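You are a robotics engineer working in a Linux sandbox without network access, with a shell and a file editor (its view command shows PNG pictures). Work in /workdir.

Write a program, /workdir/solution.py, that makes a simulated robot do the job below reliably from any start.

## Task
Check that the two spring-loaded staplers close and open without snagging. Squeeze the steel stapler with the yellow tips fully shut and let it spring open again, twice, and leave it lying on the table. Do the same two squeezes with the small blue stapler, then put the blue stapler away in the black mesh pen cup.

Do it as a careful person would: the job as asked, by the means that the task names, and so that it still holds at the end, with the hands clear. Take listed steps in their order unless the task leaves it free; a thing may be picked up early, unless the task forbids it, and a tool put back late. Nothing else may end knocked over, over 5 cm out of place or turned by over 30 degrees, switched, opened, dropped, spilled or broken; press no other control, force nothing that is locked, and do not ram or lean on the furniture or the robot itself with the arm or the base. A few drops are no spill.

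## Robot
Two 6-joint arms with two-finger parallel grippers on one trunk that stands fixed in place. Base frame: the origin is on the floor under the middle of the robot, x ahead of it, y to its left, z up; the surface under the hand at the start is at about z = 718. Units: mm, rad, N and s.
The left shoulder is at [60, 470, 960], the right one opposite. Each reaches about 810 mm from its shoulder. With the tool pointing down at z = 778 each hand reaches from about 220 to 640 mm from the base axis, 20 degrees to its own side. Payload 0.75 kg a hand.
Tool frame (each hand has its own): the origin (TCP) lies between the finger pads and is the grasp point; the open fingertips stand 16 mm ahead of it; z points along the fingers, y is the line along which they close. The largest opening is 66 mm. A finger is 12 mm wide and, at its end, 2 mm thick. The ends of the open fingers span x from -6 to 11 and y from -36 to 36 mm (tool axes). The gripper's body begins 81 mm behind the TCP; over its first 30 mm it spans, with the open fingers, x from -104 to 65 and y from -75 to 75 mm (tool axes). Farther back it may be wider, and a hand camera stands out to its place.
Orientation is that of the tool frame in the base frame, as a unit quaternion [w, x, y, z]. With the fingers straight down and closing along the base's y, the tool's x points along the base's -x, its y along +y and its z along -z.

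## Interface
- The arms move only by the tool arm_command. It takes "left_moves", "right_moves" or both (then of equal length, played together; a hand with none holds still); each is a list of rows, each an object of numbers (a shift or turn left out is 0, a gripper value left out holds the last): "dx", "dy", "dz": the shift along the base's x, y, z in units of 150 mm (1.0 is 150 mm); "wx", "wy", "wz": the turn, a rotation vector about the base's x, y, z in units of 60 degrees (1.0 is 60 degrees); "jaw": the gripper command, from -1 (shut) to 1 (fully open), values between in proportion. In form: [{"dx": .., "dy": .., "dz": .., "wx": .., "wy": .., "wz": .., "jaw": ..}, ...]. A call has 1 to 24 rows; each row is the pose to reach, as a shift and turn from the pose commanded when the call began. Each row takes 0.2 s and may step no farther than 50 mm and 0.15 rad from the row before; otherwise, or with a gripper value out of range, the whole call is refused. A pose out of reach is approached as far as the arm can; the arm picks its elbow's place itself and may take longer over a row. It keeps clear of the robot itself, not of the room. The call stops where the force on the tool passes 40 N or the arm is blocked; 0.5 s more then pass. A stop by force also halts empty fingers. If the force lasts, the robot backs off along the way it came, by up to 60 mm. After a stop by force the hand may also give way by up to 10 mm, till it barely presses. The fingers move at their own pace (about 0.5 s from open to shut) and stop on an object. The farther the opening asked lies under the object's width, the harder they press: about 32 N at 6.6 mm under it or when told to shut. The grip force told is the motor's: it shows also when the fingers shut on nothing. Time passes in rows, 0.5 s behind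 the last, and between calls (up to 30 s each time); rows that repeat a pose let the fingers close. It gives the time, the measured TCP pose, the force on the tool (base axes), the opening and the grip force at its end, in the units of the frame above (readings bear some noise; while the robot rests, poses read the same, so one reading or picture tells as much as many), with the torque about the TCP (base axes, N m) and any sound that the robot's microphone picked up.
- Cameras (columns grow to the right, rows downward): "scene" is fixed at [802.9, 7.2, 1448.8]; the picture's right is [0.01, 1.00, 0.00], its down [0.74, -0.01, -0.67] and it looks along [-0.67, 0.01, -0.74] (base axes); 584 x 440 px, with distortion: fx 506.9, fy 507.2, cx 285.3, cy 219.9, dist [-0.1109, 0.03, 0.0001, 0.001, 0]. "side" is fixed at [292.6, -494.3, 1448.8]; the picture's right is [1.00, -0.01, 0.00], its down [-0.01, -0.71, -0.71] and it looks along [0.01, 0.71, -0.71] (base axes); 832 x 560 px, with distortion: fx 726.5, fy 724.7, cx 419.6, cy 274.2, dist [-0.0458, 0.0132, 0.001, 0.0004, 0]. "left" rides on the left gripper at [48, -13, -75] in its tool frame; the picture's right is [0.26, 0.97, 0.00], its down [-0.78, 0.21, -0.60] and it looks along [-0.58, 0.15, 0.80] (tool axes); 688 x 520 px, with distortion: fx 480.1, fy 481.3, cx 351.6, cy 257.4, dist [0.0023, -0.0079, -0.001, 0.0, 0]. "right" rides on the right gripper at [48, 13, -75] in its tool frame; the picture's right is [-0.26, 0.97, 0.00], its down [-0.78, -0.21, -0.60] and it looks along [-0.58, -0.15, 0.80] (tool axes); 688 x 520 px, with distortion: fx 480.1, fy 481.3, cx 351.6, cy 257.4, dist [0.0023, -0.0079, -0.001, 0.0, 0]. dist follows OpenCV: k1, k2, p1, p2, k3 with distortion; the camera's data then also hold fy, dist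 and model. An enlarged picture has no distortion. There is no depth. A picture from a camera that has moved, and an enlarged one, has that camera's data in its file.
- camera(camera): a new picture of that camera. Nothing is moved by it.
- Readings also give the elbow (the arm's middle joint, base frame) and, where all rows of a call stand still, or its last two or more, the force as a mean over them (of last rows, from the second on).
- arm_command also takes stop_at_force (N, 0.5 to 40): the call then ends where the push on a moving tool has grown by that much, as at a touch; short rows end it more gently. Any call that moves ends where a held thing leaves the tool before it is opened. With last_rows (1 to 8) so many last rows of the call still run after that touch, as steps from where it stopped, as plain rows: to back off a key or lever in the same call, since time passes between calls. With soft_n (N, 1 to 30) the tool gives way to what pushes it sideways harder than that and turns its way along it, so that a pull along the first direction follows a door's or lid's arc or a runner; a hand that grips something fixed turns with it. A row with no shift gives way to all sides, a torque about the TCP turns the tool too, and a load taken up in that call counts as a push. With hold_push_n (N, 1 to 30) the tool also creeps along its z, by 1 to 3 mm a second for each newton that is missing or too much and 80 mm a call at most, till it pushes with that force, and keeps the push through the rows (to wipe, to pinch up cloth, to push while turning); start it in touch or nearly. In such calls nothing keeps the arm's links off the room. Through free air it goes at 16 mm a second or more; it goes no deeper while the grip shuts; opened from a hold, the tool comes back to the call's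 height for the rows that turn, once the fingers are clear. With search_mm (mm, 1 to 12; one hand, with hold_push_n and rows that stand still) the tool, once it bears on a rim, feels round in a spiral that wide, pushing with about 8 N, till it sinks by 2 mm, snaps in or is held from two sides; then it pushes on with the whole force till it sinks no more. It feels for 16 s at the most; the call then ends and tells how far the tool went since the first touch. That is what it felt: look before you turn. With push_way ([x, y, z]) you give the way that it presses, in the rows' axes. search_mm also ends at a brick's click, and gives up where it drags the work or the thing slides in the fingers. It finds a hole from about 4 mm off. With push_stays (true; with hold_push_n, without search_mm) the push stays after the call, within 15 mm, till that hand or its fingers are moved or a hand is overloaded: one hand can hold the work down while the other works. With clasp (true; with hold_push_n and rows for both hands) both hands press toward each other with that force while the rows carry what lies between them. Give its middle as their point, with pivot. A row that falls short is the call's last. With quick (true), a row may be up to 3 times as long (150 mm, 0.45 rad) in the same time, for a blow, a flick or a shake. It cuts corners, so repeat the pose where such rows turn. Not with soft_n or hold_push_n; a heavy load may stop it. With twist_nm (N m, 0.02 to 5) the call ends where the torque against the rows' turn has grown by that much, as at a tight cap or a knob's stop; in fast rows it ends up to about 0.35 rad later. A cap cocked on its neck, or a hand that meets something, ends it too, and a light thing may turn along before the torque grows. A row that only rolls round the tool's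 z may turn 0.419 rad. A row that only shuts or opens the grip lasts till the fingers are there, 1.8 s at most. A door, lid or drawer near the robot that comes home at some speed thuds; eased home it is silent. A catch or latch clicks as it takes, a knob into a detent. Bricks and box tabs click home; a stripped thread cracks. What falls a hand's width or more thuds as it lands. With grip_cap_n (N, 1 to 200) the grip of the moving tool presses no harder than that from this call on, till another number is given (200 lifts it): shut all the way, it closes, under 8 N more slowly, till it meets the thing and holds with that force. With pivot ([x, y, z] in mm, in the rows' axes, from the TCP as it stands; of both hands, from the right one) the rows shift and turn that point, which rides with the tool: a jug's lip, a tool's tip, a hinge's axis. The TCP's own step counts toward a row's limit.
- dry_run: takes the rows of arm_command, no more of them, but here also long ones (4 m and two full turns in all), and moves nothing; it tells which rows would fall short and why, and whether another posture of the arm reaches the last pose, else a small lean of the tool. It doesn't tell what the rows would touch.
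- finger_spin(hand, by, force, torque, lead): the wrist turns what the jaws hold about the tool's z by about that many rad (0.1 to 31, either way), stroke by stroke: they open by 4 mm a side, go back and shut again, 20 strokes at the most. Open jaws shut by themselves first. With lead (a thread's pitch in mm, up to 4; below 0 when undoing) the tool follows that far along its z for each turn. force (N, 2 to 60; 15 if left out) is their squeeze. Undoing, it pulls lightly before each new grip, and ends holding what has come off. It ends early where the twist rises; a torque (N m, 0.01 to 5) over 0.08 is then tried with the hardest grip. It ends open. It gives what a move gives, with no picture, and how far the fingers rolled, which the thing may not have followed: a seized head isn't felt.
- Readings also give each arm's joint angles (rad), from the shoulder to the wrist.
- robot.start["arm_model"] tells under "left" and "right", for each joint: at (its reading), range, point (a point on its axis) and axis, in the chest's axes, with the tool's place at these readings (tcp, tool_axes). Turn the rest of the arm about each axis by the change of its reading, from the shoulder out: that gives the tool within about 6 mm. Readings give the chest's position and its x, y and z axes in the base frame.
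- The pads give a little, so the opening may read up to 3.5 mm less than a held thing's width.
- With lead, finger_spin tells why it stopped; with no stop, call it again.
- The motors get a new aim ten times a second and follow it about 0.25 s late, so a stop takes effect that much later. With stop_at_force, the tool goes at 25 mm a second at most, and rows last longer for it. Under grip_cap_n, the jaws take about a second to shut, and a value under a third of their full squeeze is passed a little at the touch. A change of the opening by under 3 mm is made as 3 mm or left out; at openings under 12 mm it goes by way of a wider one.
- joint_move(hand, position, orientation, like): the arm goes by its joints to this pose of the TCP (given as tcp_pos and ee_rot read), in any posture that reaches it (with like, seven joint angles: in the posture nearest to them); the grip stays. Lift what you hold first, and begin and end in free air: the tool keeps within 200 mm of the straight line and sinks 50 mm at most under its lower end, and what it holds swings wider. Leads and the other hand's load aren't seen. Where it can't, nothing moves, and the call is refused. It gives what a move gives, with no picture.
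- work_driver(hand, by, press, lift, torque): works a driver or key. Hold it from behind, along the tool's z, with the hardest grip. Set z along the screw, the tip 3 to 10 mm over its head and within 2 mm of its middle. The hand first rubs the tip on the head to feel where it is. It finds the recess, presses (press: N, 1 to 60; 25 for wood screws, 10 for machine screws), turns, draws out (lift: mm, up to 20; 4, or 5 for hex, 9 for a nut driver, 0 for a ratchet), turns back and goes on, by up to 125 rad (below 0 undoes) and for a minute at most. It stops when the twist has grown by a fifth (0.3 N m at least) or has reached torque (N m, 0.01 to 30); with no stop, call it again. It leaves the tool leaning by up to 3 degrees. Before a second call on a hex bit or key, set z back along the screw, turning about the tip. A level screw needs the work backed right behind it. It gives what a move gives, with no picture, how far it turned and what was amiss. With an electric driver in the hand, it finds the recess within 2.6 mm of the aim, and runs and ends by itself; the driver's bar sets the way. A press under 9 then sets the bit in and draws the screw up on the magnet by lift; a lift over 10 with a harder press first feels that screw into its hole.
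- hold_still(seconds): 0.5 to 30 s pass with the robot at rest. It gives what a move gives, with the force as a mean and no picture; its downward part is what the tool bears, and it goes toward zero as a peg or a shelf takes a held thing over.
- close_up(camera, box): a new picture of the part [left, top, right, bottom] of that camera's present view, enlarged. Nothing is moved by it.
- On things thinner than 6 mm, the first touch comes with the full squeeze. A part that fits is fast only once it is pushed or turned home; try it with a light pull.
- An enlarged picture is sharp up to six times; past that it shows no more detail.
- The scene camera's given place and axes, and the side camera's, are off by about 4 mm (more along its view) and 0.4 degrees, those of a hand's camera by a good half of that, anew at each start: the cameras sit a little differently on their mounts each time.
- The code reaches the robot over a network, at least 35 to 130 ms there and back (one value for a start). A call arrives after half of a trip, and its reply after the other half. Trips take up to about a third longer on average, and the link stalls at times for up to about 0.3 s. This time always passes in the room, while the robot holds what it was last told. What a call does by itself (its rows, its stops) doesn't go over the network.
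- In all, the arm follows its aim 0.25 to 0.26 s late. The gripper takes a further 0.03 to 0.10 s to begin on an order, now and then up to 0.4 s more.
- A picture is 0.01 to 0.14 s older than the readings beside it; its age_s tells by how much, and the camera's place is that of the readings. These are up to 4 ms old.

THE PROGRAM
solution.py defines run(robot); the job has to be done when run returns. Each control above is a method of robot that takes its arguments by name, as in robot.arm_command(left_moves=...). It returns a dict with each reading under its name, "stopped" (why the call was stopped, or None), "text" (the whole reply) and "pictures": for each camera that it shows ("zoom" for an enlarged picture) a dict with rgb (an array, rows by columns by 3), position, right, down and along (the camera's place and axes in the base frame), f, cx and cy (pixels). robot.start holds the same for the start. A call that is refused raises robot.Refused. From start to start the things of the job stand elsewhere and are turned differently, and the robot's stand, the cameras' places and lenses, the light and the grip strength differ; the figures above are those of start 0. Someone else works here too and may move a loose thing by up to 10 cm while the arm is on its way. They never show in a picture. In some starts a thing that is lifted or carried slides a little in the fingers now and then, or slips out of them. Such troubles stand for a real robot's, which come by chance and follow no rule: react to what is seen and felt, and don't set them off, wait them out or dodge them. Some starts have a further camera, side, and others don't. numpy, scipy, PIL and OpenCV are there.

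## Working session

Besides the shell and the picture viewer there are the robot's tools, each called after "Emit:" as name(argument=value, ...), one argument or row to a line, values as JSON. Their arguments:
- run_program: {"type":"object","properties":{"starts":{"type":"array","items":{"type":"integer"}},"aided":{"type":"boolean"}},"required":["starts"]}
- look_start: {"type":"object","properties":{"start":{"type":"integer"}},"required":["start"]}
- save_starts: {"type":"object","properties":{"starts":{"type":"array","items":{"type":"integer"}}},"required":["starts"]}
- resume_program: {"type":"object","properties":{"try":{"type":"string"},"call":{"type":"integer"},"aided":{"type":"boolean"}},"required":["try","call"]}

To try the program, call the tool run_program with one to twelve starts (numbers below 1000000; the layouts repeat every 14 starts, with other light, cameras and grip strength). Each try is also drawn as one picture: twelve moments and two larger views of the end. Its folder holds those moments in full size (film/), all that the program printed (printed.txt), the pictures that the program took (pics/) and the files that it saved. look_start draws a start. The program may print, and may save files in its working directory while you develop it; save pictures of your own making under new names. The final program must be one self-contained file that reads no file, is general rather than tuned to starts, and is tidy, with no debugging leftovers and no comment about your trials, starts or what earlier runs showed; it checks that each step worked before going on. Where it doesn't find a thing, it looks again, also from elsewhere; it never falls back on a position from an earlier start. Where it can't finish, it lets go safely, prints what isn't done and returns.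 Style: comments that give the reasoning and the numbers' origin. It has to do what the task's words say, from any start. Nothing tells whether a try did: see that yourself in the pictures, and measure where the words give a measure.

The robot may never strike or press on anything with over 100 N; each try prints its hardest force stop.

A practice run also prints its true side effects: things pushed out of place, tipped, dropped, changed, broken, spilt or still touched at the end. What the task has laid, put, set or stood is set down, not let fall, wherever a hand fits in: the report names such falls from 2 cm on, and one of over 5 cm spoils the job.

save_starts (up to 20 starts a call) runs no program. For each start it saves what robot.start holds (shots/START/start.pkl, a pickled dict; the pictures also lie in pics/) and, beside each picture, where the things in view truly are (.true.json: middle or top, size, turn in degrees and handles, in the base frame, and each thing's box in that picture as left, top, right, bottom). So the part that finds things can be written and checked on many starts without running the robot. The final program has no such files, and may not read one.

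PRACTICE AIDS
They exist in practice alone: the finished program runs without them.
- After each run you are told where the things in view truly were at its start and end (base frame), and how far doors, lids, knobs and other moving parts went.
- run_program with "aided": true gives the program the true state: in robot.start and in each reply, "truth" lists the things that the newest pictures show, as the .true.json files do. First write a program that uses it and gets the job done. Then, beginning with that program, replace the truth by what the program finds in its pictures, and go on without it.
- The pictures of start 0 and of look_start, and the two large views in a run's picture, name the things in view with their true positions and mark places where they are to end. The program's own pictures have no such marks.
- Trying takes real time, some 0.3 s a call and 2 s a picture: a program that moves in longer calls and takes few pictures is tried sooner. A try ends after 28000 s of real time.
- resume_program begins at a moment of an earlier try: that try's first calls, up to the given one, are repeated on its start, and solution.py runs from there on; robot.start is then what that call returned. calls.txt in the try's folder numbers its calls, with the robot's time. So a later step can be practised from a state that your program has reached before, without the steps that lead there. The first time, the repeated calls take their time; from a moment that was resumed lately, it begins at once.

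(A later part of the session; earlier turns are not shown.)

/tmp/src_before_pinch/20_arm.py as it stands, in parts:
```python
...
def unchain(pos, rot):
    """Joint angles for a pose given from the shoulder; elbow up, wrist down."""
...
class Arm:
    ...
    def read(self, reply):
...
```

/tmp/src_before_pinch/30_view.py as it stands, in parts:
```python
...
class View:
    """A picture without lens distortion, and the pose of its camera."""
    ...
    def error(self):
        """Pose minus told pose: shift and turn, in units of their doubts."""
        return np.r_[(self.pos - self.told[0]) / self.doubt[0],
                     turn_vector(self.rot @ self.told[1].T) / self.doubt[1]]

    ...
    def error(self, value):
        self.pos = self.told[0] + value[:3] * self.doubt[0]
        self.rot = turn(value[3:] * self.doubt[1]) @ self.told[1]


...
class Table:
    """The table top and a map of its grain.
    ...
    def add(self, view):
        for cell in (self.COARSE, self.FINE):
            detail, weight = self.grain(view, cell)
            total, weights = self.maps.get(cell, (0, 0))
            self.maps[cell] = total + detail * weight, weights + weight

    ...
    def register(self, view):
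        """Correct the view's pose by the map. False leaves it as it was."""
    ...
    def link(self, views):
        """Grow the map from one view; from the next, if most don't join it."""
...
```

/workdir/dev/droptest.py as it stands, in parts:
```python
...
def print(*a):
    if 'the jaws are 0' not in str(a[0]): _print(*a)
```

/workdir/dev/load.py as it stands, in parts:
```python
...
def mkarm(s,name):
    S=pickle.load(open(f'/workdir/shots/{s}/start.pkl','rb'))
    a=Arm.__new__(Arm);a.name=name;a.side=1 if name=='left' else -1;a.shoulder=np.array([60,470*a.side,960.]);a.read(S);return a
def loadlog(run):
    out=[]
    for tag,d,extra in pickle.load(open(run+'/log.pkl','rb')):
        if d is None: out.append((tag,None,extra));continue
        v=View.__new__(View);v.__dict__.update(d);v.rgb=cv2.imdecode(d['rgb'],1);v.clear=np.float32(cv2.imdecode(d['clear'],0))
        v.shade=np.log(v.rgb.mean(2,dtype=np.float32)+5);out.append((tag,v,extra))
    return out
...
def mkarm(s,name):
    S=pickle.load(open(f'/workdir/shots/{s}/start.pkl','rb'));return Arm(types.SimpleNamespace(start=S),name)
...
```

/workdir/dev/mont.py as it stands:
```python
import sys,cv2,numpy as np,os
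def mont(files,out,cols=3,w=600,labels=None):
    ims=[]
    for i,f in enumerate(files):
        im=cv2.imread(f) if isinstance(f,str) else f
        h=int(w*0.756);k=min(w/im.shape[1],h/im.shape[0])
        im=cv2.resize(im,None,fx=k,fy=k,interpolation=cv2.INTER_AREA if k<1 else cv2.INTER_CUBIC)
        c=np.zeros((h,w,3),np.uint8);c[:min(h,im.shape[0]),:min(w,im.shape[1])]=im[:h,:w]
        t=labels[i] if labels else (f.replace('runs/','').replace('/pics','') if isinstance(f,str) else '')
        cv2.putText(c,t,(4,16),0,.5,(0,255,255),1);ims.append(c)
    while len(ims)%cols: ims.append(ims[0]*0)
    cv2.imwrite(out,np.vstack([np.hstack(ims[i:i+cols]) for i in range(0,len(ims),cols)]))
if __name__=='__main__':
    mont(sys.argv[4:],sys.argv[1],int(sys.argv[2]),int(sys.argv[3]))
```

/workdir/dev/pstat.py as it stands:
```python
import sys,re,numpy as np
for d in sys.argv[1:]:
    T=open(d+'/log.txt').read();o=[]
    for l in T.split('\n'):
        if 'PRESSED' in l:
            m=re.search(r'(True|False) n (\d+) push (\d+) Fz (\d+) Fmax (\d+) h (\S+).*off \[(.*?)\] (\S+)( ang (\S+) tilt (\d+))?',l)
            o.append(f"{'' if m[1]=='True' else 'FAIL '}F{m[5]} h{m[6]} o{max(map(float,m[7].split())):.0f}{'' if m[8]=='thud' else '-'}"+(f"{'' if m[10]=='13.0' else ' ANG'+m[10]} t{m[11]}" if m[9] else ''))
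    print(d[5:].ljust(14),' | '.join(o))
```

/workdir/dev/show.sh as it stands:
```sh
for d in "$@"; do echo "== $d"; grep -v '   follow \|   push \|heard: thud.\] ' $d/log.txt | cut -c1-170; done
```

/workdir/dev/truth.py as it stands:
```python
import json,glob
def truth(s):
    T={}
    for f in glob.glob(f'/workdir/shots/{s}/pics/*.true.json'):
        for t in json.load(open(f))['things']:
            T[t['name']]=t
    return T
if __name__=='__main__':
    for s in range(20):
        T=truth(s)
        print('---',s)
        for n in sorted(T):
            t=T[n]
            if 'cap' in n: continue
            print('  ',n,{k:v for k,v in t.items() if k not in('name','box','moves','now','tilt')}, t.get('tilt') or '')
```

Emit:
run_program(
  starts=[20,21,22,23,24,25,26,27,28,29],
)

```text
start 20: the program ran to its end; ended at 364 s after 230 calls; force stops 0; side effects: none; picture: runs/030_start20/film.png
truly, at the start (base frame, mm): steel stapler arm middle [439.0, 157.0, 747.0], turned to -0.0 degrees (shut 0.0, open 13.0); small blue stapler arm middle [460.0, -95.0, 743.0], turned to -0.0 degrees (shut 0.0, open 13.0); small blue stapler middle [460.0, -95.0, 733.0], turned -7.0 degrees; black mesh pen cup middle [604.0, 47.0, 769.0], turned -118.0 degrees; steel stapler middle [439.0, 157.0, 733.0], turned -86.0 degrees; small purple bottle cap middle [625.0, -142.0, 784.0], turned -87.0 degrees; white fluted cup middle [538.0, 274.0, 760.0], turned -87.0 degrees; small purple bottle middle [625.0, -142.0, 755.0], turned -87.0 degrees; kettle base middle [635.0, -301.0, 736.0], turned -87.0 degrees; tiny off-white bottle cap middle [699.0, 153.0, 764.0], turned -87.0 degrees; teaspoon middle [553.0, -476.0, 730.0], turned -81.0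 degrees
truly, at the end (base frame, mm): steel stapler arm middle [439.0, 156.0, 747.0], turned to -0.0 degrees (shut 0.0, open 13.0); small blue stapler arm middle [605.0, 50.0, 755.0], turned to -0.0 degrees (shut 0.0, open 13.0); small blue stapler middle [601.0, 41.0, 756.0], turned -116.0 degrees; black mesh pen cup middle [605.0, 48.0, 769.0], turned -117.0 degrees; white fluted cup middle [538.0, 274.0, 760.0], turned -87.0 degrees; steel stapler middle [439.0, 156.0, 733.0], turned -86.0 degrees; teaspoon middle [553.0, -476.0, 730.0], turned -81.0 degrees; kettle base middle [635.0, -301.0, 736.0], turned -87.0 degrees; small purple bottle cap middle [625.0, -142.0, 784.0], turned -87.0 degrees; small purple bottle middle [625.0, -142.0, 755.0], turned -87.0 degrees
truly, parts that move: steel stapler arm turns from 0 (shut) to 13 (open) degrees: -0 at the start, -0 to 13 on the way, -0 at the end; small blue stapler arm turns from 0 (shut) to 13 (open) degrees: -0 at the start, -0 to 13 on the way, -0 at the end
The steel stapler shut and sprang open twice without snagging.
Done: squeezing the steel stapler twice.
Trouble: the blue stapler is not where it was seen before.
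The blue stapler shut and sprang open twice without snagging.
Done: squeezing the blue stapler twice.
Done: putting the blue stapler in the pen cup.

start 21: the program ran to its end; ended at 294 s after 196 calls; force stops 0; side effects: none; picture: runs/030_start21/film.png
truly, at the start (base frame, mm): steel stapler arm middle [382.0, 115.0, 750.0], turned to -0.0 degrees (shut 0.0, open 13.0); small blue stapler arm middle [275.0, -166.0, 746.0], turned to -0.0 degrees (shut 0.0, open 13.0); small blue stapler middle [275.0, -167.0, 734.0], turned -26.0 degrees; black mesh pen cup middle [595.0, -69.0, 774.0], turned 131.0 degrees; steel stapler middle [382.0, 115.0, 734.0], turned -86.0 degrees; tiny off-white bottle cap middle [516.0, 108.0, 772.0], turned -86.0 degrees; white fluted cup middle [479.0, 236.0, 761.0], turned -86.0 degrees; tiny off-white bottle middle [516.0, 108.0, 750.0], turned -86.0 degrees; small purple bottle cap middle [445.0, -187.0, 795.0], turned -86.0 degrees; small purple bottle middle [445.0, -187.0, 761.0], turned -86.0 degrees
truly, at the end (base frame, mm): steel stapler arm middle [383.0, 115.0, 750.0], turned to -0.0 degrees (shut 0.0, open 13.0); small blue stapler arm middle [604.0, -71.0, 750.0], turned to -0.0 degrees (shut 0.0, open 13.0); small blue stapler middle [605.0, -71.0, 739.0], turned 32.0 degrees; black mesh pen cup middle [600.0, -67.0, 774.0], turned 131.0 degrees; small purple bottle cap middle [445.0, -187.0, 795.0], turned -86.0 degrees; white fluted cup middle [479.0, 236.0, 761.0], turned -86.0 degrees; small purple bottle middle [445.0, -187.0, 761.0], turned -86.0 degrees; steel stapler middle [384.0, 115.0, 734.0], turned -87.0 degrees; tiny off-white bottle cap middle [516.0, 108.0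, 772.0], turned -86.0 degrees; kettle base middle [582.0, -339.0, 737.0], turned -86.0 degrees; tiny off-white bottle middle [516.0, 108.0, 750.0], turned -86.0 degrees; teaspoon middle [501.0, -514.0, 731.0], turned -80.0 degrees
truly, parts that move: steel stapler arm turns from 0 (shut) to 13 (open) degrees: -0 at the start, -0 to 13 on the way, -0 at the end; small blue stapler arm turns from 0 (shut) to 13 (open) degrees: -0 at the start, -0 to 13 on the way, -0 at the end; kettle lid turns from 0 (shut) to 85 (open) degrees: -0 at the start, -0 to -0 on the way, -0 at the end; kettle switch turns from 0 (shut) to 12 (open) degrees: -0 at the start, -0 to -0 on the way, -0 at the end
The steel stapler shut and sprang open twice without snagging.
Done: squeezing the steel stapler twice.
The blue stapler shut and sprang open twice without snagging.
Done: squeezing the blue stapler twice.
Done: putting the blue stapler in the pen cup.

start 22: the program ran to its end; ended at 300 s after 203 calls; force stops 0; side effects: none; picture: runs/030_start22/film.png
truly, at the start (base frame, mm): steel stapler arm middle [378.0, 100.0, 735.0], turned to -0.0 degrees (shut 0.0, open 13.0); small blue stapler arm middle [317.0, 6.0, 731.0], turned to -0.0 degrees (shut 0.0, open 13.0); small blue stapler middle [317.0, 6.0, 721.0], turned -164.0 degrees; black mesh pen cup middle [495.0, -154.0, 758.0], turned -173.0 degrees; small purple bottle cap middle [418.0, -207.0, 773.0], turned -91.0 degrees; small purple bottle middle [418.0, -207.0, 743.0], turned -91.0 degrees; steel stapler middle [378.0, 100.0, 721.0], turned -91.0 degrees; tiny off-white bottle cap middle [515.0, 81.0, 752.0], turned -91.0 degrees; white fluted cup middle [486.0, 211.0, 748.0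], turned -91.0 degrees; tiny off-white bottle middle [515.0, 81.0, 733.0], turned -91.0 degrees
truly, at the end (base frame, mm): steel stapler arm middle [384.0, 94.0, 735.0], turned to -0.0 degrees (shut 0.0, open 13.0); small blue stapler arm middle [504.0, -160.0, 735.0], turned to -0.0 degrees (shut 0.0, open 13.0); small blue stapler middle [504.0, -159.0, 725.0], turned 18.0 degrees; black mesh pen cup middle [501.0, -154.0, 758.0], turned -173.0 degrees; small purple bottle cap middle [418.0, -207.0, 773.0], turned -91.0 degrees; small purple bottle middle [418.0, -207.0, 743.0], turned -91.0 degrees; white fluted cup middle [486.0, 211.0, 748.0], turned -91.0 degrees; kettle base middle [536.0, -370.0, 724.0], turned -91.0 degrees; steel stapler middle [384.0, 94.0, 721.0], turned -91.0 degrees; teaspoon middle [440.0, -538.0, 718.0], turned -85.0 degrees; tiny off-white bottle cap middle [515.0, 81.0, 752.0], turned -91.0 degrees; tiny off-white bottle middle [515.0, 81.0, 733.0], turned -91.0 degrees
truly, parts that move: steel stapler arm turns from 0 (shut) to 13 (open) degrees: -0 at the start, -0 to 13 on the way, -0 at the end; small blue stapler arm turns from 0 (shut) to 13 (open) degrees: -0 at the start, -0 to 13 on the way, -0 at the end; kettle lid turns from 0 (shut) to 85 (open) degrees: -0 at the start, -0 to -0 on the way, -0 at the end
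The steel stapler shut and sprang open twice without snagging.
Done: squeezing the steel stapler twice.
The blue stapler shut and sprang open twice without snagging.
Done: squeezing the blue stapler twice.
Done: putting the blue stapler in the pen cup.

start 23: the program ran to its end; ended at 483 s after 299 calls; force stops 0; side effects: none; picture: runs/030_start23/film.png
truly, at the start (base frame, mm): steel stapler arm middle [378.0, 101.0, 748.0], turned to -0.0 degrees (shut 0.0, open 13.0); small blue stapler arm middle [287.0, 92.0, 744.0], turned to -0.0 degrees (shut 0.0, open 13.0); small blue stapler middle [288.0, 91.0, 734.0], turned -33.0 degrees; black mesh pen cup middle [512.0, -82.0, 770.0], turned -17.0 degrees; small purple bottle cap middle [445.0, -165.0, 794.0], turned -96.0 degrees; small purple bottle middle [445.0, -165.0, 761.0], turned -96.0 degrees; white fluted cup middle [494.0, 200.0, 762.0], turned -96.0 degrees; steel stapler middle [378.0, 101.0, 734.0], turned -96.0 degrees; tiny off-white bottle cap middle [566.0, 114.0, 771.0], turned -96.0 degrees; tiny off-white bottle middle [566.0, 114.0, 750.0], turned -96.0 degrees; kettle base middle [496.0, -384.0, 738.0], turned -96.0 degrees
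truly, at the end (base frame, mm): steel stapler arm middle [381.0, 100.0, 748.0], turned to -0.0 degrees (shut 0.0, open 13.0); small blue stapler arm middle [508.0, -82.0, 756.0], turned to -0.0 degrees (shut 0.0, open 13.0); small blue stapler middle [518.0, -80.0, 756.0], turned 14.0 degrees; black mesh pen cup middle [512.0, -82.0, 770.0], turned -17.0 degrees; small purple bottle cap middle [445.0, -165.0, 794.0], turned -96.0 degrees; kettle base middle [496.0, -384.0, 738.0], turned -96.0 degrees; small purple bottle middle [445.0, -165.0, 761.0], turned -96.0 degrees; white fluted cup middle [494.0, 200.0, 762.0], turned -96.0 degrees; teaspoon middle [387.0, -543.0, 732.0], turned -90.0 degrees; steel stapler middle [381.0, 100.0, 734.0], turned -96.0 degrees; tiny off-white bottle cap middle [566.0, 114.0, 771.0], turned -96.0 degrees; tiny off-white bottle middle [566.0, 114.0, 750.0], turned -96.0 degrees; sponge middle [425.0, -673.0, 741.0]; lid middle [575.0, -679.0, 878.0], turned -111.0 degrees
truly, parts that move: steel stapler arm turns from 0 (shut) to 13 (open) degrees: -0 at the start, -0 to 13 on the way, -0 at the end; small blue stapler arm turns from 0 (shut) to 13 (open) degrees: -0 at the start, -0 to 13 on the way, -0 at the end; kettle lid turns from 0 (shut) to 85 (open) degrees: -0 at the start, -0 to -0 on the way, -0 at the end; kettle switch turns from 0 (shut) to 12 (open) degrees: -0 at the start, -0 to -0 on the way, -0 at the end
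Trouble: the hands' pictures don't match the table's map.
The steel stapler shut and sprang open twice without snagging.
Done: squeezing the steel stapler twice.
Trouble: the blue stapler is not where it was seen before.
The blue stapler shut and sprang open twice without snagging.
Done: squeezing the blue stapler twice.
Trouble: stopped in row 7 (left hand): the held thing left the tool; the commanded pose is now the measured one.
Done: putting the blue stapler in the pen cup.

start 24: the program ran to its end; ended at 293 s after 196 calls; force stops 0; side effects: none; picture: runs/030_start24/film.png
truly, at the start (base frame, mm): steel stapler arm middle [380.0, 121.0, 754.0], turned to -0.0 degrees (shut 0.0, open 13.0); small blue stapler arm middle [540.0, -132.0, 750.0], turned to -0.0 degrees (shut 0.0, open 13.0); small blue stapler middle [540.0, -132.0, 739.0], turned 47.0 degrees; black mesh pen cup middle [576.0, 10.0, 778.0], turned 67.0 degrees; steel stapler middle [380.0, 121.0, 739.0], turned -87.0 degrees; white fluted cup middle [475.0, 243.0, 766.0], turned -85.0 degrees; small purple bottle cap middle [604.0, -167.0, 797.0], turned -85.0 degrees; small purple bottle middle [604.0, -167.0, 764.0], turned -85.0 degrees; kettle base middle [594.0, -329.0, 742.0], turned -85.0 degrees; tiny off-white bottle cap middle [667.0, 130.0, 774.0], turned -85.0 degrees; tiny off-white bottle middle [667.0, 130.0, 753.0], turned -85.0 degrees
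truly, at the end (base frame, mm): steel stapler arm middle [380.0, 120.0, 754.0], turned to -0.0 degrees (shut 0.0, open 13.0); small blue stapler arm middle [582.0, 3.0, 763.0], turned to -0.0 degrees (shut 0.0, open 13.0); small blue stapler middle [590.0, 11.0, 763.0], turned 43.0 degrees; black mesh pen cup middle [578.0, 3.0, 778.0], turned 61.0 degrees; white fluted cup middle [475.0, 243.0, 766.0], turned -85.0 degrees; steel stapler middle [380.0, 120.0, 739.0], turned -87.0 degrees; kettle base middle [594.0, -329.0, 742.0], turned -85.0 degrees; small purple bottle cap middle [604.0, -167.0, 797.0], turned -85.0 degrees; teaspoon middle [518.0, -506.0, 735.0], turned -79.0 degrees; small purple bottle middle [604.0, -167.0, 764.0], turned -85.0 degrees
truly, parts that move: steel stapler arm turns from 0 (shut) to 13 (open) degrees: -0 at the start, -0 to 13 on the way, -0 at the end; small blue stapler arm turns from 0 (shut) to 13 (open) degrees: -0 at the start, -0 to 13 on the way, -0 at the end
The steel stapler shut and sprang open twice without snagging.
Done: squeezing the steel stapler twice.
The blue stapler shut and sprang open twice without snagging.
Done: squeezing the blue stapler twice.
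Done: putting the blue stapler in the pen cup.

start 25: the program ran to its end; ended at 289 s after 200 calls; force stops 0; side effects: none; picture: runs/030_start25/film.png
truly, at the start (base frame, mm): steel stapler arm middle [414.0, 119.0, 739.0], turned to -0.0 degrees (shut 0.0, open 13.0); small blue stapler arm middle [238.0, -105.0, 735.0], turned to -0.0 degrees (shut 0.0, open 13.0); small blue stapler middle [238.0, -105.0, 723.0], turned -169.0 degrees; black mesh pen cup middle [456.0, -17.0, 765.0], turned -92.0 degrees; small purple bottle cap middle [427.0, -189.0, 780.0], turned -95.0 degrees; small purple bottle middle [427.0, -189.0, 748.0], turned -95.0 degrees; steel stapler middle [414.0, 119.0, 723.0], turned -95.0 degrees; tiny off-white bottle cap middle [543.0, 91.0, 758.0], turned -95.0 degrees; white fluted cup middle [529.0, 223.0, 749.0], turned -95.0 degrees; tiny off-white bottle middle [543.0, 91.0, 737.0], turned -95.0 degrees; kettle base middle [540.0, -360.0, 726.0], turned -95.0 degrees
truly, at the end (base frame, mm): steel stapler arm middle [419.0, 116.0, 739.0], turned to -0.0 degrees (shut 0.0, open 13.0); small blue stapler arm middle [445.0, -20.0, 749.0], turned to -0.0 degrees (shut 0.0, open 13.0); small blue stapler middle [455.0, -13.0, 749.0], turned 35.0 degrees; black mesh pen cup middle [457.0, -16.0, 765.0], turned -92.0 degrees; small purple bottle cap middle [427.0, -189.0, 780.0], turned -95.0 degrees; small purple bottle middle [427.0, -189.0, 748.0], turned -95.0 degrees; white fluted cup middle [529.0, 223.0, 749.0], turned -95.0 degrees; kettle base middle [540.0, -360.0, 726.0], turned -95.0 degrees; steel stapler middle [419.0, 116.0, 723.0], turned -96.0 degrees; teaspoon middle [433.0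, -521.0, 719.0], turned -89.0 degrees; tiny off-white bottle cap middle [543.0, 91.0, 758.0], turned -95.0 degrees; tiny off-white bottle middle [543.0, 91.0, 737.0], turned -95.0 degrees; sponge middle [473.0, -650.0, 728.0]
truly, parts that move: steel stapler arm turns from 0 (shut) to 13 (open) degrees: -0 at the start, -0 to 13 on the way, -0 at the end; small blue stapler arm turns from 0 (shut) to 13 (open) degrees: -0 at the start, -0 to 13 on the way, -0 at the end; kettle lid turns from 0 (shut) to 85 (open) degrees: -0 at the start, -0 to -0 on the way, -0 at the end
The steel stapler shut and sprang open twice without snagging.
Done: squeezing the steel stapler twice.
The blue stapler shut and sprang open twice without snagging.
Done: squeezing the blue stapler twice.
Done: putting the blue stapler in the pen cup.

start 26: the program ran to its end; ended at 287 s after 198 calls; force stops 0; side effects: none; picture: runs/030_start26/film.png
truly, at the start (base frame, mm): steel stapler arm middle [384.0, 113.0, 742.0], turned to -0.0 degrees (shut 0.0, open 13.0); small blue stapler arm middle [307.0, 20.0, 738.0], turned to -0.0 degrees (shut 0.0, open 13.0); small blue stapler middle [308.0, 20.0, 728.0], turned -65.0 degrees; black mesh pen cup middle [549.0, -5.0, 764.0], turned -85.0 degrees; small purple bottle cap middle [486.0, -145.0, 788.0], turned -88.0 degrees; steel stapler middle [384.0, 113.0, 728.0], turned -88.0 degrees; small purple bottle middle [486.0, -145.0, 755.0], turned -88.0 degrees; white fluted cup middle [486.0, 227.0, 755.0], turned -88.0 degrees; tiny off-white bottle cap middle [568.0, 147.0, 765.0], turned -88.0 degrees; tiny off-white bottle middle [568.0, 147.0, 743.0], turned -88.0 degrees; kettle base middle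 [567.0, -351.0, 732.0], turned -88.0 degrees
truly, at the end (base frame, mm): steel stapler arm middle [384.0, 112.0, 742.0], turned to -0.0 degrees (shut 0.0, open 13.0); small blue stapler arm middle [534.0, -4.0, 750.0], turned to -0.0 degrees (shut 0.0, open 13.0); small blue stapler middle [529.0, -13.0, 750.0], turned -120.0 degrees; black mesh pen cup middle [547.0, -5.0, 764.0], turned -85.0 degrees; white fluted cup middle [486.0, 227.0, 755.0], turned -88.0 degrees; small purple bottle cap middle [486.0, -145.0, 788.0], turned -88.0 degrees; steel stapler middle [385.0, 112.0, 728.0], turned -88.0 degrees; small purple bottle middle [486.0, -145.0, 755.0], turned -88.0 degrees; kettle base middle [567.0, -351.0, 732.0], turned -88.0 degrees; tiny off-white bottle cap middle [568.0, 147.0, 765.0], turned -88.0 degrees; teaspoon middle [480.0, -524.0, 726.0], turned -82.0 degrees; tiny off-white bottle middle [568.0, 147.0, 743.0], turned -88.0 degrees
truly, parts that move: steel stapler arm turns from 0 (shut) to 13 (open) degrees: -0 at the start, -0 to 13 on the way, -0 at the end; small blue stapler arm turns from 0 (shut) to 13 (open) degrees: -0 at the start, -0 to 13 on the way, -0 at the end
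The steel stapler shut and sprang open twice without snagging.
Done: squeezing the steel stapler twice.
The blue stapler shut and sprang open twice without snagging.
Done: squeezing the blue stapler twice.
Done: putting the blue stapler in the pen cup.

start 27: the program ran to its end; ended at 280 s after 192 calls; force stops 0; side effects: none; picture: runs/030_start27/film.png
truly, at the start (base frame, mm): steel stapler arm middle [401.0, 154.0, 738.0], turned to -0.0 degrees (shut 0.0, open 13.0); small blue stapler arm middle [486.0, 36.0, 735.0], turned to -0.0 degrees (shut 0.0, open 13.0); small blue stapler middle [486.0, 36.0, 724.0], turned 34.0 degrees; black mesh pen cup middle [641.0, -53.0, 762.0], turned 66.0 degrees; small purple bottle cap middle [549.0, -152.0, 775.0], turned -90.0 degrees; small purple bottle middle [549.0, -152.0, 746.0], turned -90.0 degrees; steel stapler middle [401.0, 154.0, 724.0], turned -90.0 degrees; white fluted cup middle [506.0, 268.0, 751.0], turned -90.0 degrees; kettle base middle [571.0, -312.0, 727.0], turned -90.0 degrees; tiny off-white bottle cap middle [639.0, 138.0, 755.0], turned -90.0 degrees
truly, at the end (base frame, mm): steel stapler arm middle [405.0, 151.0, 738.0], turned to -0.0 degrees (shut 0.0, open 13.0); small blue stapler arm middle [638.0, -52.0, 749.0], turned to -0.0 degrees (shut 0.0, open 13.0); small blue stapler middle [647.0, -47.0, 749.0], turned -49.0 degrees; black mesh pen cup middle [644.0, -60.0, 762.0], turned 64.0 degrees; white fluted cup middle [506.0, 268.0, 751.0], turned -90.0 degrees; steel stapler middle [405.0, 151.0, 724.0], turned -90.0 degrees; teaspoon middle [479.0, -482.0, 720.0], turned -84.0 degrees; small purple bottle cap middle [549.0, -152.0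, 775.0], turned -90.0 degrees; kettle base middle [571.0, -312.0, 727.0], turned -90.0 degrees; small purple bottle middle [549.0, -152.0, 746.0], turned -90.0 degrees; sponge middle [532.0, -607.0, 730.0]; tiny off-white bottle cap middle [639.0, 138.0, 755.0], turned -90.0 degrees
truly, parts that move: steel stapler arm turns from 0 (shut) to 13 (open) degrees: -0 at the start, -0 to 13 on the way, -0 at the end; small blue stapler arm turns from 0 (shut) to 13 (open) degrees: -0 at the start, -0 to 13 on the way, -0 at the end
The steel stapler shut and sprang open twice without snagging.
Done: squeezing the steel stapler twice.
The blue stapler shut and sprang open twice without snagging.
Done: squeezing the blue stapler twice.
Done: putting the blue stapler in the pen cup.

start 28: the program ran to its end; ended at 344 s after 231 calls; force stops 1, the hardest at 40 N; side effects: none; picture: runs/030_start28/film.png
truly, at the start (base frame, mm): steel stapler arm middle [370.0, 119.0, 743.0], turned to -0.0 degrees (shut 0.0, open 13.0); small blue stapler arm middle [346.0, -30.0, 739.0], turned to -0.0 degrees (shut 0.0, open 13.0); small blue stapler middle [346.0, -30.0, 728.0], turned -55.0 degrees; black mesh pen cup middle [460.0, -48.0, 766.0], turned -163.0 degrees; steel stapler middle [371.0, 120.0, 728.0], turned -84.0 degrees; small purple bottle cap middle [451.0, -183.0, 784.0], turned -85.0 degrees; tiny off-white bottle cap middle [515.0, 114.0, 763.0], turned -85.0 degrees; white fluted cup middle [466.0, 240.0, 755.0], turned -85.0 degrees; tiny off-white bottle middle [515.0, 114.0, 742.0], turned -85.0 degrees; small purple bottle middle [451.0, -183.0, 753.0], turned -85.0 degrees
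truly, at the end (base frame, mm): steel stapler arm middle [378.0, 108.0, 743.0], turned to -0.0 degrees (shut 0.0, open 13.0); small blue stapler arm middle [451.0, -42.0, 752.0], turned to -0.0 degrees (shut 0.0, open 13.0); small blue stapler middle [461.0, -47.0, 752.0], turned -25.0 degrees; black mesh pen cup middle [460.0, -48.0, 766.0], turned -163.0 degrees; small purple bottle cap middle [451.0, -183.0, 784.0], turned -85.0 degrees; white fluted cup middle [466.0, 240.0, 755.0], turned -85.0 degrees; small purple bottle middle [451.0, -183.0, 753.0], turned -85.0 degrees; steel stapler middle [379.0, 108.0, 728.0], turned -84.0 degrees; tiny off-white bottle cap middle [515.0, 114.0, 763.0], turned -85.0 degrees; kettle base middle [581.0, -332.0, 732.0], turned -85.0 degrees; teaspoon middle [505.0, -509.0, 725.0], turned -79.0 degrees; tiny off-white bottle middle [515.0, 114.0, 742.0], turned -85.0 degrees
truly, parts that move: steel stapler arm turns from 0 (shut) to 13 (open) degrees: -0 at the start, -0 to 13 on the way, -0 at the end; small blue stapler arm turns from 0 (shut) to 13 (open) degrees: -0 at the start, -0 to 13 on the way, -0 at the end; kettle lid turns from 0 (shut) to 85 (open) degrees: -0 at the start, -0 to -0 on the way, -0 at the end; kettle switch turns from 0 (shut) to 12 (open) degrees: -0 at the start, -0 to -0 on the way, -0 at the end
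The steel stapler shut and sprang open twice without snagging.
Done: squeezing the steel stapler twice.
Trouble: stopped in row 1 (right hand): the force on the tool passed its limit at 40 N (the readings are from after the stop); the commanded pose is now the measured one.
The blue stapler shut and sprang open twice without snagging.
Done: squeezing the blue stapler twice.
Done: putting the blue stapler in the pen cup.

start 29: the program ran to its end; ended at 286 s after 193 calls; force stops 0; side effects: none; picture: runs/030_start29/film.png
truly, at the start (base frame, mm): steel stapler arm middle [431.0, 138.0, 736.0], turned to -0.0 degrees (shut 0.0, open 13.0); small blue stapler arm middle [533.0, -109.0, 732.0], turned to -0.0 degrees (shut 0.0, open 13.0); small blue stapler middle [533.0, -109.0, 722.0], turned -146.0 degrees; black mesh pen cup middle [629.0, -66.0, 758.0], turned 15.0 degrees; steel stapler middle [431.0, 138.0, 722.0], turned -85.0 degrees; white fluted cup middle [526.0, 260.0, 750.0], turned -85.0 degrees; small purple bottle cap middle [644.0, -151.0, 775.0], turned -85.0 degrees; tiny off-white bottle cap middle [710.0, 145.0, 754.0], turned -85.0 degrees
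truly, at the end (base frame, mm): steel stapler arm middle [432.0, 138.0, 736.0], turned to -0.0 degrees (shut 0.0, open 13.0); small blue stapler arm middle [638.0, -69.0, 745.0], turned to -0.0 degrees (shut 0.0, open 13.0); small blue stapler middle [631.0, -61.0, 745.0], turned 133.0 degrees; black mesh pen cup middle [621.0, -69.0, 758.0], turned 16.0 degrees; white fluted cup middle [526.0, 260.0, 750.0], turned -85.0 degrees; steel stapler middle [432.0, 139.0, 722.0], turned -86.0 degrees; teaspoon middle [562.0, -489.0, 719.0], turned -79.0 degrees; kettle base middle [639.0, -312.0, 726.0], turned -85.0 degrees; small purple bottle cap middle [644.0, -151.0, 775.0], turned -85.0 degrees; small purple bottle middle [644.0, -151.0, 745.0], turned -85.0 degrees
truly, parts that move: steel stapler arm turns from 0 (shut) to 13 (open) degrees: -0 at the start, -0 to 13 on the way, -0 at the end; small blue stapler arm turns from 0 (shut) to 13 (open) degrees: -0 at the start, -0 to 13 on the way, -0 at the end; kettle lid turns from 0 (shut) to 85 (open) degrees: -0 at the start, -0 to -0 on the way, -0 at the end
The steel stapler shut and sprang open twice without snagging.
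Done: squeezing the steel stapler twice.
The blue stapler shut and sprang open twice without snagging.
Done: squeezing the blue stapler twice.
Done: putting the blue stapler in the pen cup.
```

```bash
cd /workdir && python3 dev/pstat.py runs/030*; grep -h linked runs/030*/log.txt | tr '\n' ';'; echo; sh dev/show.sh runs/030_start23 | head -32; grep -B8 -A3 '!!.*force' runs/030_start28/log.txt | cut -c1-120
```

```text
030_start20    F32 h-1.8 o2 | F34 h-2.0 o2 | F37 h-1.6 o4 | F31 h-2.0 o4
030_start21    F31 h2.3 o2 | F31 h2.2 o2 | F34 h-0.9 o2 | F32 h-1.0 o2
030_start22    F39 h-1.7 o3- | F32 h-2.1 o2 | F30 h-0.4 o2 | F33 h-0.5 o3
030_start23    F35 h-0.2 o2- | F33 h-0.2 o2 | F29 h0.3 o1 | F32 h0.6 o2
030_start24    F33 h0.1 o2- | F33 h-0.3 o2 | F34 h0.1 o4 | F36 h-0.0 o3
030_start25    F32 h-0.6 o3 | F33 h-0.8 o2 | F30 h0.8 o1 | F35 h0.6 o1
030_start26    F33 h0.1 o2 | F32 h0.3 o2 | F30 h-2.7 o2 | F31 h-2.5 o3
030_start27    F31 h0.3 o2 | F36 h0.5 o2- | F32 h-0.8 o3 | F36 h-0.9 o3
030_start28    F32 h-1.0 o2 | F36 h-0.9 o2 | F31 h-0.2 o3 | F33 h-0.7 o2
030_start29    F36 h0.9 o2 | F33 h1.0 o2 | F35 h-2.3 o2 | F36 h-2.7 o4
  52 linked 12 12 726.6;  53 linked 10 12 723.6;  55 linked 12 12 710.3;  52 linked 9 12 725.7;  53 linked 12 12 728.9;  52 linked 12 12 713.3;  51 linked 12 12 718.9;  51 linked 12 12 715.8;  51 linked 12 12 719.3;  52 linked 12 12 712.0;
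== runs/030_start23
  52 linked 9 12 725.7
  52 TROUBLE the hands' pictures don't match the table's map
 102 steel stapler True [376.5 100.5 725.7] [264.9  12.4] 0.965 0 (7, [(0.88, 265, 0), (0.88, 265, 0), (0.88, 265, 0), (0.88, 266, 0)])
 102 blue stapler True [286.5  90.9 725.7] [326.6  13.1] 0.946 0 (7, [(0.92, 327, 0), (0.92, 327, 0), (0.92, -33, 0), (0.73, 147, 0)])
 102 cup 0.61 [511.  -81.  816.5] 0.9500000000000001
 102 PLAN press left cost 2 tilt 6 D 488 gap 16 [ 0.   0.8 -0.8]
 112 recheck 0.89 [ 0.5  0.2 -0.1] [-0.  12.3] (218, 183, 0.32) [0.4 0.  0.1]
 117 recheck 0.9 [ 0.4 -0.4  0.3] [ 0.1 12.7]  [0. 0. 0.]
 137 PRESSED steel True n 20 push 32 Fz 34 Fmax 35 h -0.2 [ 0.8  0.3  0.8  0.3 -0. ] off [1.8 2.3] -
 141 lifted 14.7 13.0 0.6
 144 recheck 0.9 [ 1.  -0.7  0. ] [-0.  12.4]  [0. 0. 0.]
 163 PRESSED steel True n 18 push 28 Fz 33 Fmax 33 h -0.2 [1.  1.7 1.3 0.3 0.2] off [1.8 2.2] thud
 166 lifted 15.3 13.9 2.6
 170 recheck 0.9 [1.7 0.7 0.2] [-0.  12.6]  [0. 0. 0.]
 172 PLAN press left cost 0 tilt 0 D 456 gap 45 [0.  0.8 1.1]
 176 recheck 0.94 [ 0.  -0.  -0.1] [ 0.  12.6] (115, 66, 0.36) [ 0.1  0.6 -0.3]
 184 recheck 0.03 [-13.5 -16.7   0.1] [ 0.1 13.2]  [0. 0. 0.]
 184 TROUBLE the blue stapler is not where it was seen before
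 233 steel stapler True [378.6 100.3 725.7] [265.7  12.4] 0.962 0 (7, [(0.88, 266, 0), (0.88, 265, 0), (0.88, 265, 0), (0.88, 266, 0)])
 233 blue stapler True [232.3  81.1 725.7] [-25.   13.3] 0.939 0 (7, [(0.79, -25, 0), (0.79, 335, 0), (0.61, 153, 0), (0.6, 154, 0)])
 233 cup 0.61 [510.  -81.  816.5] 0.9500000000000001
 233 PLAN press left cost 14 tilt 8 D 466 gap 8 [ 0.   1.  -1.8]
 244 recheck 0.95 [ 0.5 -0.  -0. ] [-0.3 13. ] (195, 159, 0.48) [ 0.5 -1.1 -0.2]
 253 recheck 0.96 [-0.2 -0.1  0.1] [ 0.2 13.6]  [0. 0. 0.]
 268 PRESSED blue  True n 16 push 24 Fz 29 Fmax 29 h 0.3 [0.5 1.2 1.4 0.3 0.1] off [0.8 1.3] thud
 271 lifted 9.6 9.0 1.5
 274 recheck 0.96 [-0.  0. -0.] [ 0.1 13. ]  [0. 0. 0.]
 290 PRESSED blue  True n 18 push 28 Fz 32 Fmax 32 h 0.6 [ 1.2  0.5  1.  -0.   0.1] off [1.4 1.8] thud
 294 lifted 9.5 8.3 0.1
 297 recheck 0.96 [-0.3  0.1  0.1] [ 0.2 13.6]  [0. 0. 0.]
 299 PLAN grasp left cost 125 tilt 13 D 417 gap 5 [-0.3  0.7  2.8]
 151    push 15.1 h   3.3 sank  1.3 [ 1.  -0.5] [-0.8 -0.1] [ 6.2  7.3 17.6]   
 152    push 16.8 h   2.4 sank  0.9 [ 0.9 -0.4] [-0.8 -0.1] [ 1.1  1.9 19.6]   
 153    push 18.9 h   1.9 sank  0.5 [ 0.9 -0.5] [-0.8 -0.1] [ 7.1  9.3 20.1]   
 153    push 21.3 h   1.0 sank  0.9 [ 1.3 -0.5] [-0.8  0.1] [ 0.7  2.9 20.7]   
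 154    !! right ['heard: thud'] [ 8.5 11.6 24.7] 495 [358.9 -44.7 742.2] 0.0
 154    push 22.8 h  -0.1 sank  1.1 [ 1.1 -0.9] [-0.8  0.4] [ 8.5 11.6 24.7]   
 155    push 24.4 h  -0.2 sank  0.1 [ 1.1 -1. ] [-0.8  0.7] [ 2.2  3.1 25. ]   
 156    push 27.5 h  -0.2 sank -0.0 [ 1.2 -1. ] [-0.8  1. ] [ 8.  10.8 27.6]   
 157    !! right ['stopped in row 1 (right hand): the force on the tool passed its limit at 40 N (the readings are from 
 157 PRESSED blue  True n 16 push 28 Fz 28 Fmax 31 h -0.2 [ 0.5  0.9  1.1  0.1 -0. ] off [1.3 3.2] thud
 157 TROUBLE stopped in row 1 (right hand): the force on the tool passed its limit at 40 N (the readings are from after 
 160    follow r 5 508 [ 0.3 -1.1  9.4] .--.+. [ -2 -48 -13   2   4  -3]
```

```bash
cd /workdir && ls runs/030_start23/pics | grep png | head -20 | tr '\n' ' '; python3 - <<'E'
import cv2,glob,numpy as np
F=sorted(glob.glob('runs/030_start23/pics/*.png'));F=[f for f in F if '/000_' not in f][:12]
I=[cv2.resize(cv2.imread(f),(400,302),interpolation=cv2.INTER_AREA) for f in F]
cv2.imwrite('/tmp/m.png',np.vstack([np.hstack(I[i:i+4]) for i in (0,4,8)]))
E
```

```text
000_left.png 000_right.png 000_scene.png 000_side.png 008_left.png 010_left.png 014_left.png 017_left.png 019_left.png 022_right.png 024_right.png 028_right.png 031_right.png 033_right.png 034_scene.png 035_side.png 038_left.png 040_left.png 044_left.png 047_left.png 
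```

View /tmp/m.png

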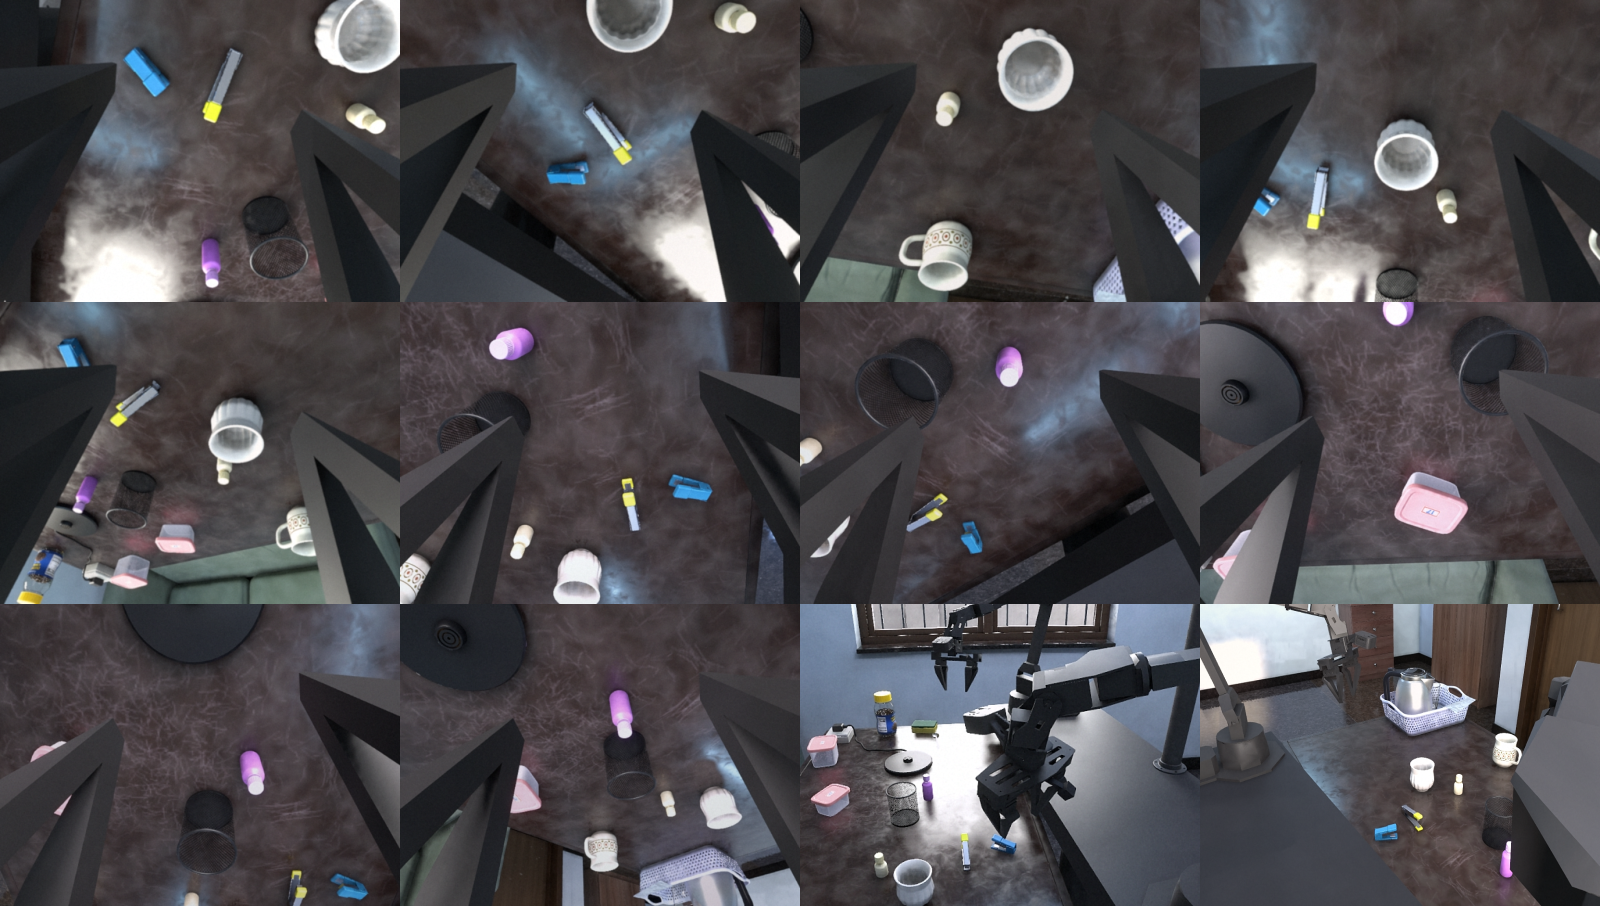

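```bash
cd /workdir && cat runs/030_start23/pics/008_left.json | tr -d ' \n' | cut -c1-600; echo; cat > dev/pics.py <<'E'
exec(open('/workdir/dev/load.py').read())
import json
def pic(f):
    d=json.load(open(f[:-4]+'.json'));d['rgb']=cv2.imread(f)[...,::-1];return d
S0=pickle.load(open('/workdir/shots/0/start.pkl','rb'))
def survey(run):
    F=[f for f in sorted(glob.glob(run+'/pics/*.png')) if '/000_' not in f];n=11+('side' in F[11]);V=[]
    arms={c:mkarm(0,c) for c in('left','right')};M={c:View(S0['pictures'][c],arms[c]).mount for c in arms}
    for f in F[:n]:
        c=f.split('_')[-1][:-4];p=pic(f);a=arms.get(c)
        if a:
            R=Rotation.from_matrix(np.array([p['right'],p['down'],p['along']]).T).as_matrix();tool=R@M[c][1].T
            a.told=np.array(p['position'])-tool@M[c][0],tool;a.joints=unchain(a.told[0]-a.shoulder,tool);a.width=66.
        v=View(p,a);v.name=c;V.append(v)
    return V,arms
E
cat > /tmp/t.py <<'E'
exec(open('/workdir/dev/pics.py').read())
_m=Table.matches
def m(self,*a):
    h,t=_m(self,*a);n=0
    if len(h)>=4: n=int(cv2.findHomography(h[:,:2],t[:,:2],cv2.RANSAC,3. if a[2]==2 else 1.2)[1].sum())
    print(f'{n}/{len(h)}',end=' ');return h,t
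Table.matches=m
_r=Table.register
def r(self,v):
    print(V.index(v),v.name[:2],end=': ');o=_r(self,v);print('ok' if o else 'FAIL',f'{np.degrees(np.linalg.norm(v.error[3:])*v.doubt[1]):.1f}',end=' | ');return o
Table.register=r
for run in sys.argv[1:]:
    V,arms=survey(run);print('\n==',run);Table().link(V)
E
python3 /tmp/t.py runs/030_start2[0-3] runs/026_start1
```

```text
{"position":[328.1,167.0,1082.2],"right":[0.9666,0.253,0.0417],"down":[0.2035,-0.8561,0.4751],"along":[0.1559,-0.4507,-0.879],"f":480.1,"cx":351.6,"cy":257.4,"fy":481.3,"dist":[0.0023,-0.0079,-0.001,0.0,0],"model":"radial","age_s":0.136}


== runs/030_start20
1 le: 95/167 128/165 ok 1.0 | 2 le: 41/43 219/234 ok 1.2 | 3 le: 129/213 120/145 ok 0.8 | 4 le: 159/230 130/170 ok 0.5 | 5 ri: 203/237 190/223 ok 2.0 | 6 ri: 190/240 139/166 ok 2.3 | 7 ri: 147/216 121/160 ok 1.4 | 8 ri: 228/272 179/205 ok 2.4 | 9 ri: 150/223 96/143 ok 2.0 | 10 sc: 149/226 5/8 FAIL 0.0 | 11 si: 160/231 5/10 FAIL 0.0 | 10 sc: 149/226 5/8 FAIL 0.0 | 11 si: 160/231 5/10 FAIL 0.0 | 
== runs/030_start21
1 le: 97/180 131/167 ok 0.6 | 2 le: 33/45 240/266 ok 1.4 | 3 le: 123/229 114/154 ok 0.6 | 4 le: 147/261 138/193 ok 0.6 | 5 ri: 175/228 164/194 ok 3.8 | 6 ri: 255/281 180/209 ok 3.1 | 7 ri: 104/192 87/118 ok 3.8 | 8 ri: 226/273 4/7 FAIL 0.0 | 9 ri: 152/245 84/145 ok 3.6 | 10 sc: 178/235 5/11 FAIL 0.0 | 11 si: 141/218 112/160 ok 1.4 | 8 ri: 236/278 5/10 FAIL 0.0 | 10 sc: 212/261 5/15 FAIL 0.0 | 
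== runs/030_start22
1 le: 96/178 6/22 FAIL 0.0 | 2 le: 20/32 194/207 ok 1.3 | 3 le: 123/235 5/13 FAIL 0.0 | 4 le: 135/217 140/168 ok 2.2 | 5 ri: 187/267 142/182 ok 4.1 | 6 ri: 185/245 106/193 ok 3.8 | 7 ri: 122/215 5/8 FAIL 0.0 | 8 ri: 161/258 106/146 ok 3.5 | 9 ri: 109/241 5/12 FAIL 0.0 | 10 sc: 133/245 15/32 FAIL 0.0 | 11 si: 120/226 13/31 FAIL 0.0 | 1 le: 201/270 5/17 FAIL 0.0 | 3 le: 169/261 5/12 FAIL 0.0 | 7 ri: 122/245 104/167 ok 4.1 | 9 ri: 115/239 5/17 FAIL 0.0 | 10 sc: 132/243 15/32 FAIL 0.0 | 11 si: 118/226 14/28 FAIL 0.0 | 
== runs/030_start23
1 le: 49/148 91/141 ok 1.0 | 2 le: 20/44 99/166 ok 0.9 | 3 le: 118/221 89/150 ok 1.4 | 4 le: 144/231 102/169 ok 2.6 | 5 ri: 181/251 6/15 FAIL 0.0 | 6 ri: 177/243 5/15 FAIL 0.0 | 7 ri: 52/162 5/8 FAIL 0.0 | 8 ri: 100/189 5/10 FAIL 0.0 | 9 ri: 43/150 5/12 FAIL 0.0 | 10 sc: 72/226 56/95 ok 1.6 | 11 si: 109/203 5/11 FAIL 0.0 | 5 ri: 159/223 5/12 FAIL 0.0 | 6 ri: 187/268 5/11 FAIL 0.0 | 7 ri: 75/144 4/5 FAIL 0.0 | 8 ri: 118/187 5/13 FAIL 0.0 | 9 ri: 43/152 6/15 FAIL 0.0 | 11 si: 109/203 5/11 FAIL 0.0 | 0 le: 57/177 99/149 ok 0.7 | 2 le: 20/49 101/162 ok 1.1 | 3 le: 124/240 97/150 ok 1.5 | 4 le: 139/229 115/187 ok 2.7 | 5 ri: 178/253 7/16 FAIL 0.0 | 6 ri: 162/241 5/13 FAIL 0.0 | 7 ri: 94/178 53/110 ok 8.0 | 8 ri: 142/211 5/11 FAIL 0.0 | 9 ri: 66/166 5/11 FAIL 0.0 | 10 sc: 62/194 35/98 ok 1.6 | 11 si: 120/197 5/10 FAIL 0.0 | 5 ri: 171/225 5/12 FAIL 0.0 | 6 ri: 180/266 5/9 FAIL 0.0 | 8 ri: 141/213 5/12 FAIL 0.0 | 9 ri: 70/172 5/11 FAIL 0.0 | 11 si: 120/197 5/10 FAIL 0.0 | 
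== runs/026_start1
1 le: 72/125 108/139 ok 1.7 | 2 le: 40/44 241/260 ok 1.3 | 3 le: 149/212 114/159 ok 1.9 | 4 le: 159/258 108/171 ok 1.3 | 5 ri: 222/277 12/22 ok 2.8 | 6 ri: 155/203 94/169 FAIL 0.0 | 7 ri: 93/197 51/126 ok 2.9 | 8 ri: 217/269 35/44 FAIL 0.0 | 9 ri: 158/262 86/164 FAIL 0.0 | 10 sc: 127/209 54/131 ok 1.8 | 11 si: 145/214 67/157 ok 1.4 | 6 ri: 175/223 128/181 ok 2.6 | 8 ri: 239/273 35/49 ok 2.2 | 9 ri: 175/237 36/57 FAIL 0.0 | 
```

```bash
cd /workdir && cat > /tmp/t2.py <<'E'
exec(open('/workdir/dev/pics.py').read())
V,arms=survey('runs/030_start23');L=[v for t,v,e in loadlog('runs/030_start23') if t in('left','right')][:10]
for a,b in list(zip(V,L))[::5]: print(a.lens[[0,1,0,1],[0,1,2,2]],b.lens[[0,1,0,1],[0,1,2,2]],np.abs(a.rgb*1.-b.rgb).mean(),a.told[0]-b.told[0])
_fit=fit
def fit(mis,first,**k):
    r0=mis(first);r=_fit(mis,first,**k);print('   fit',round(np.median(np.abs(r0)),2),round(np.median(np.abs(r)),2));return r
t=Table();t.add(V[0])
for v in V[1:8]:
    o=t.register(v);print(v.name,o,v.dbg,v.error)
    if o: t.add(v)
E
python3 /tmp/t2.py
```

```text
[480.1 481.3 351.6 257.4] [480.1 481.3 351.6 257.4] 0.7300639162194394 [0. 0. 0.]
[480.1 481.3 351.6 257.4] [480.1 481.3 351.6 257.4] 0.7770945140131187 [0. 0. 0.]
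   fit 3.12 0.92
   fit 1.2 1.06
left True (141, 91, 0.6) [ 2.4 -2.   1.6  0.1  0.2  0. ]
   fit 3.14 0.89
   fit 0.93 0.51
left True (166, 99, 0.31) [ 1.4 -1.6  1.2 -0.1  0.1 -0.2]
   fit 3.48 1.26
   fit 1.22 1.15
left True (150, 89, 0.88) [ 3.6 -2.   1.7  0.1  0.4  0.1]
   fit 3.27 1.13
   fit 0.95 0.95
left True (169, 102, 0.58) [ 3.5 -1.   0.7 -0.1  0.7 -0.2]
   fit 4.09 1.56
right False (251, 181, 1.12) [ 0. -0.  0.  0.  0.  0.]
   fit 3.85 1.6
right False (243, 177, 1.27) [0. 0. 0. 0. 0. 0.]
   fit 3.56 1.14
right False (162, 52, 0.64) [0. 0. 0. 0. 0. 0.]
```

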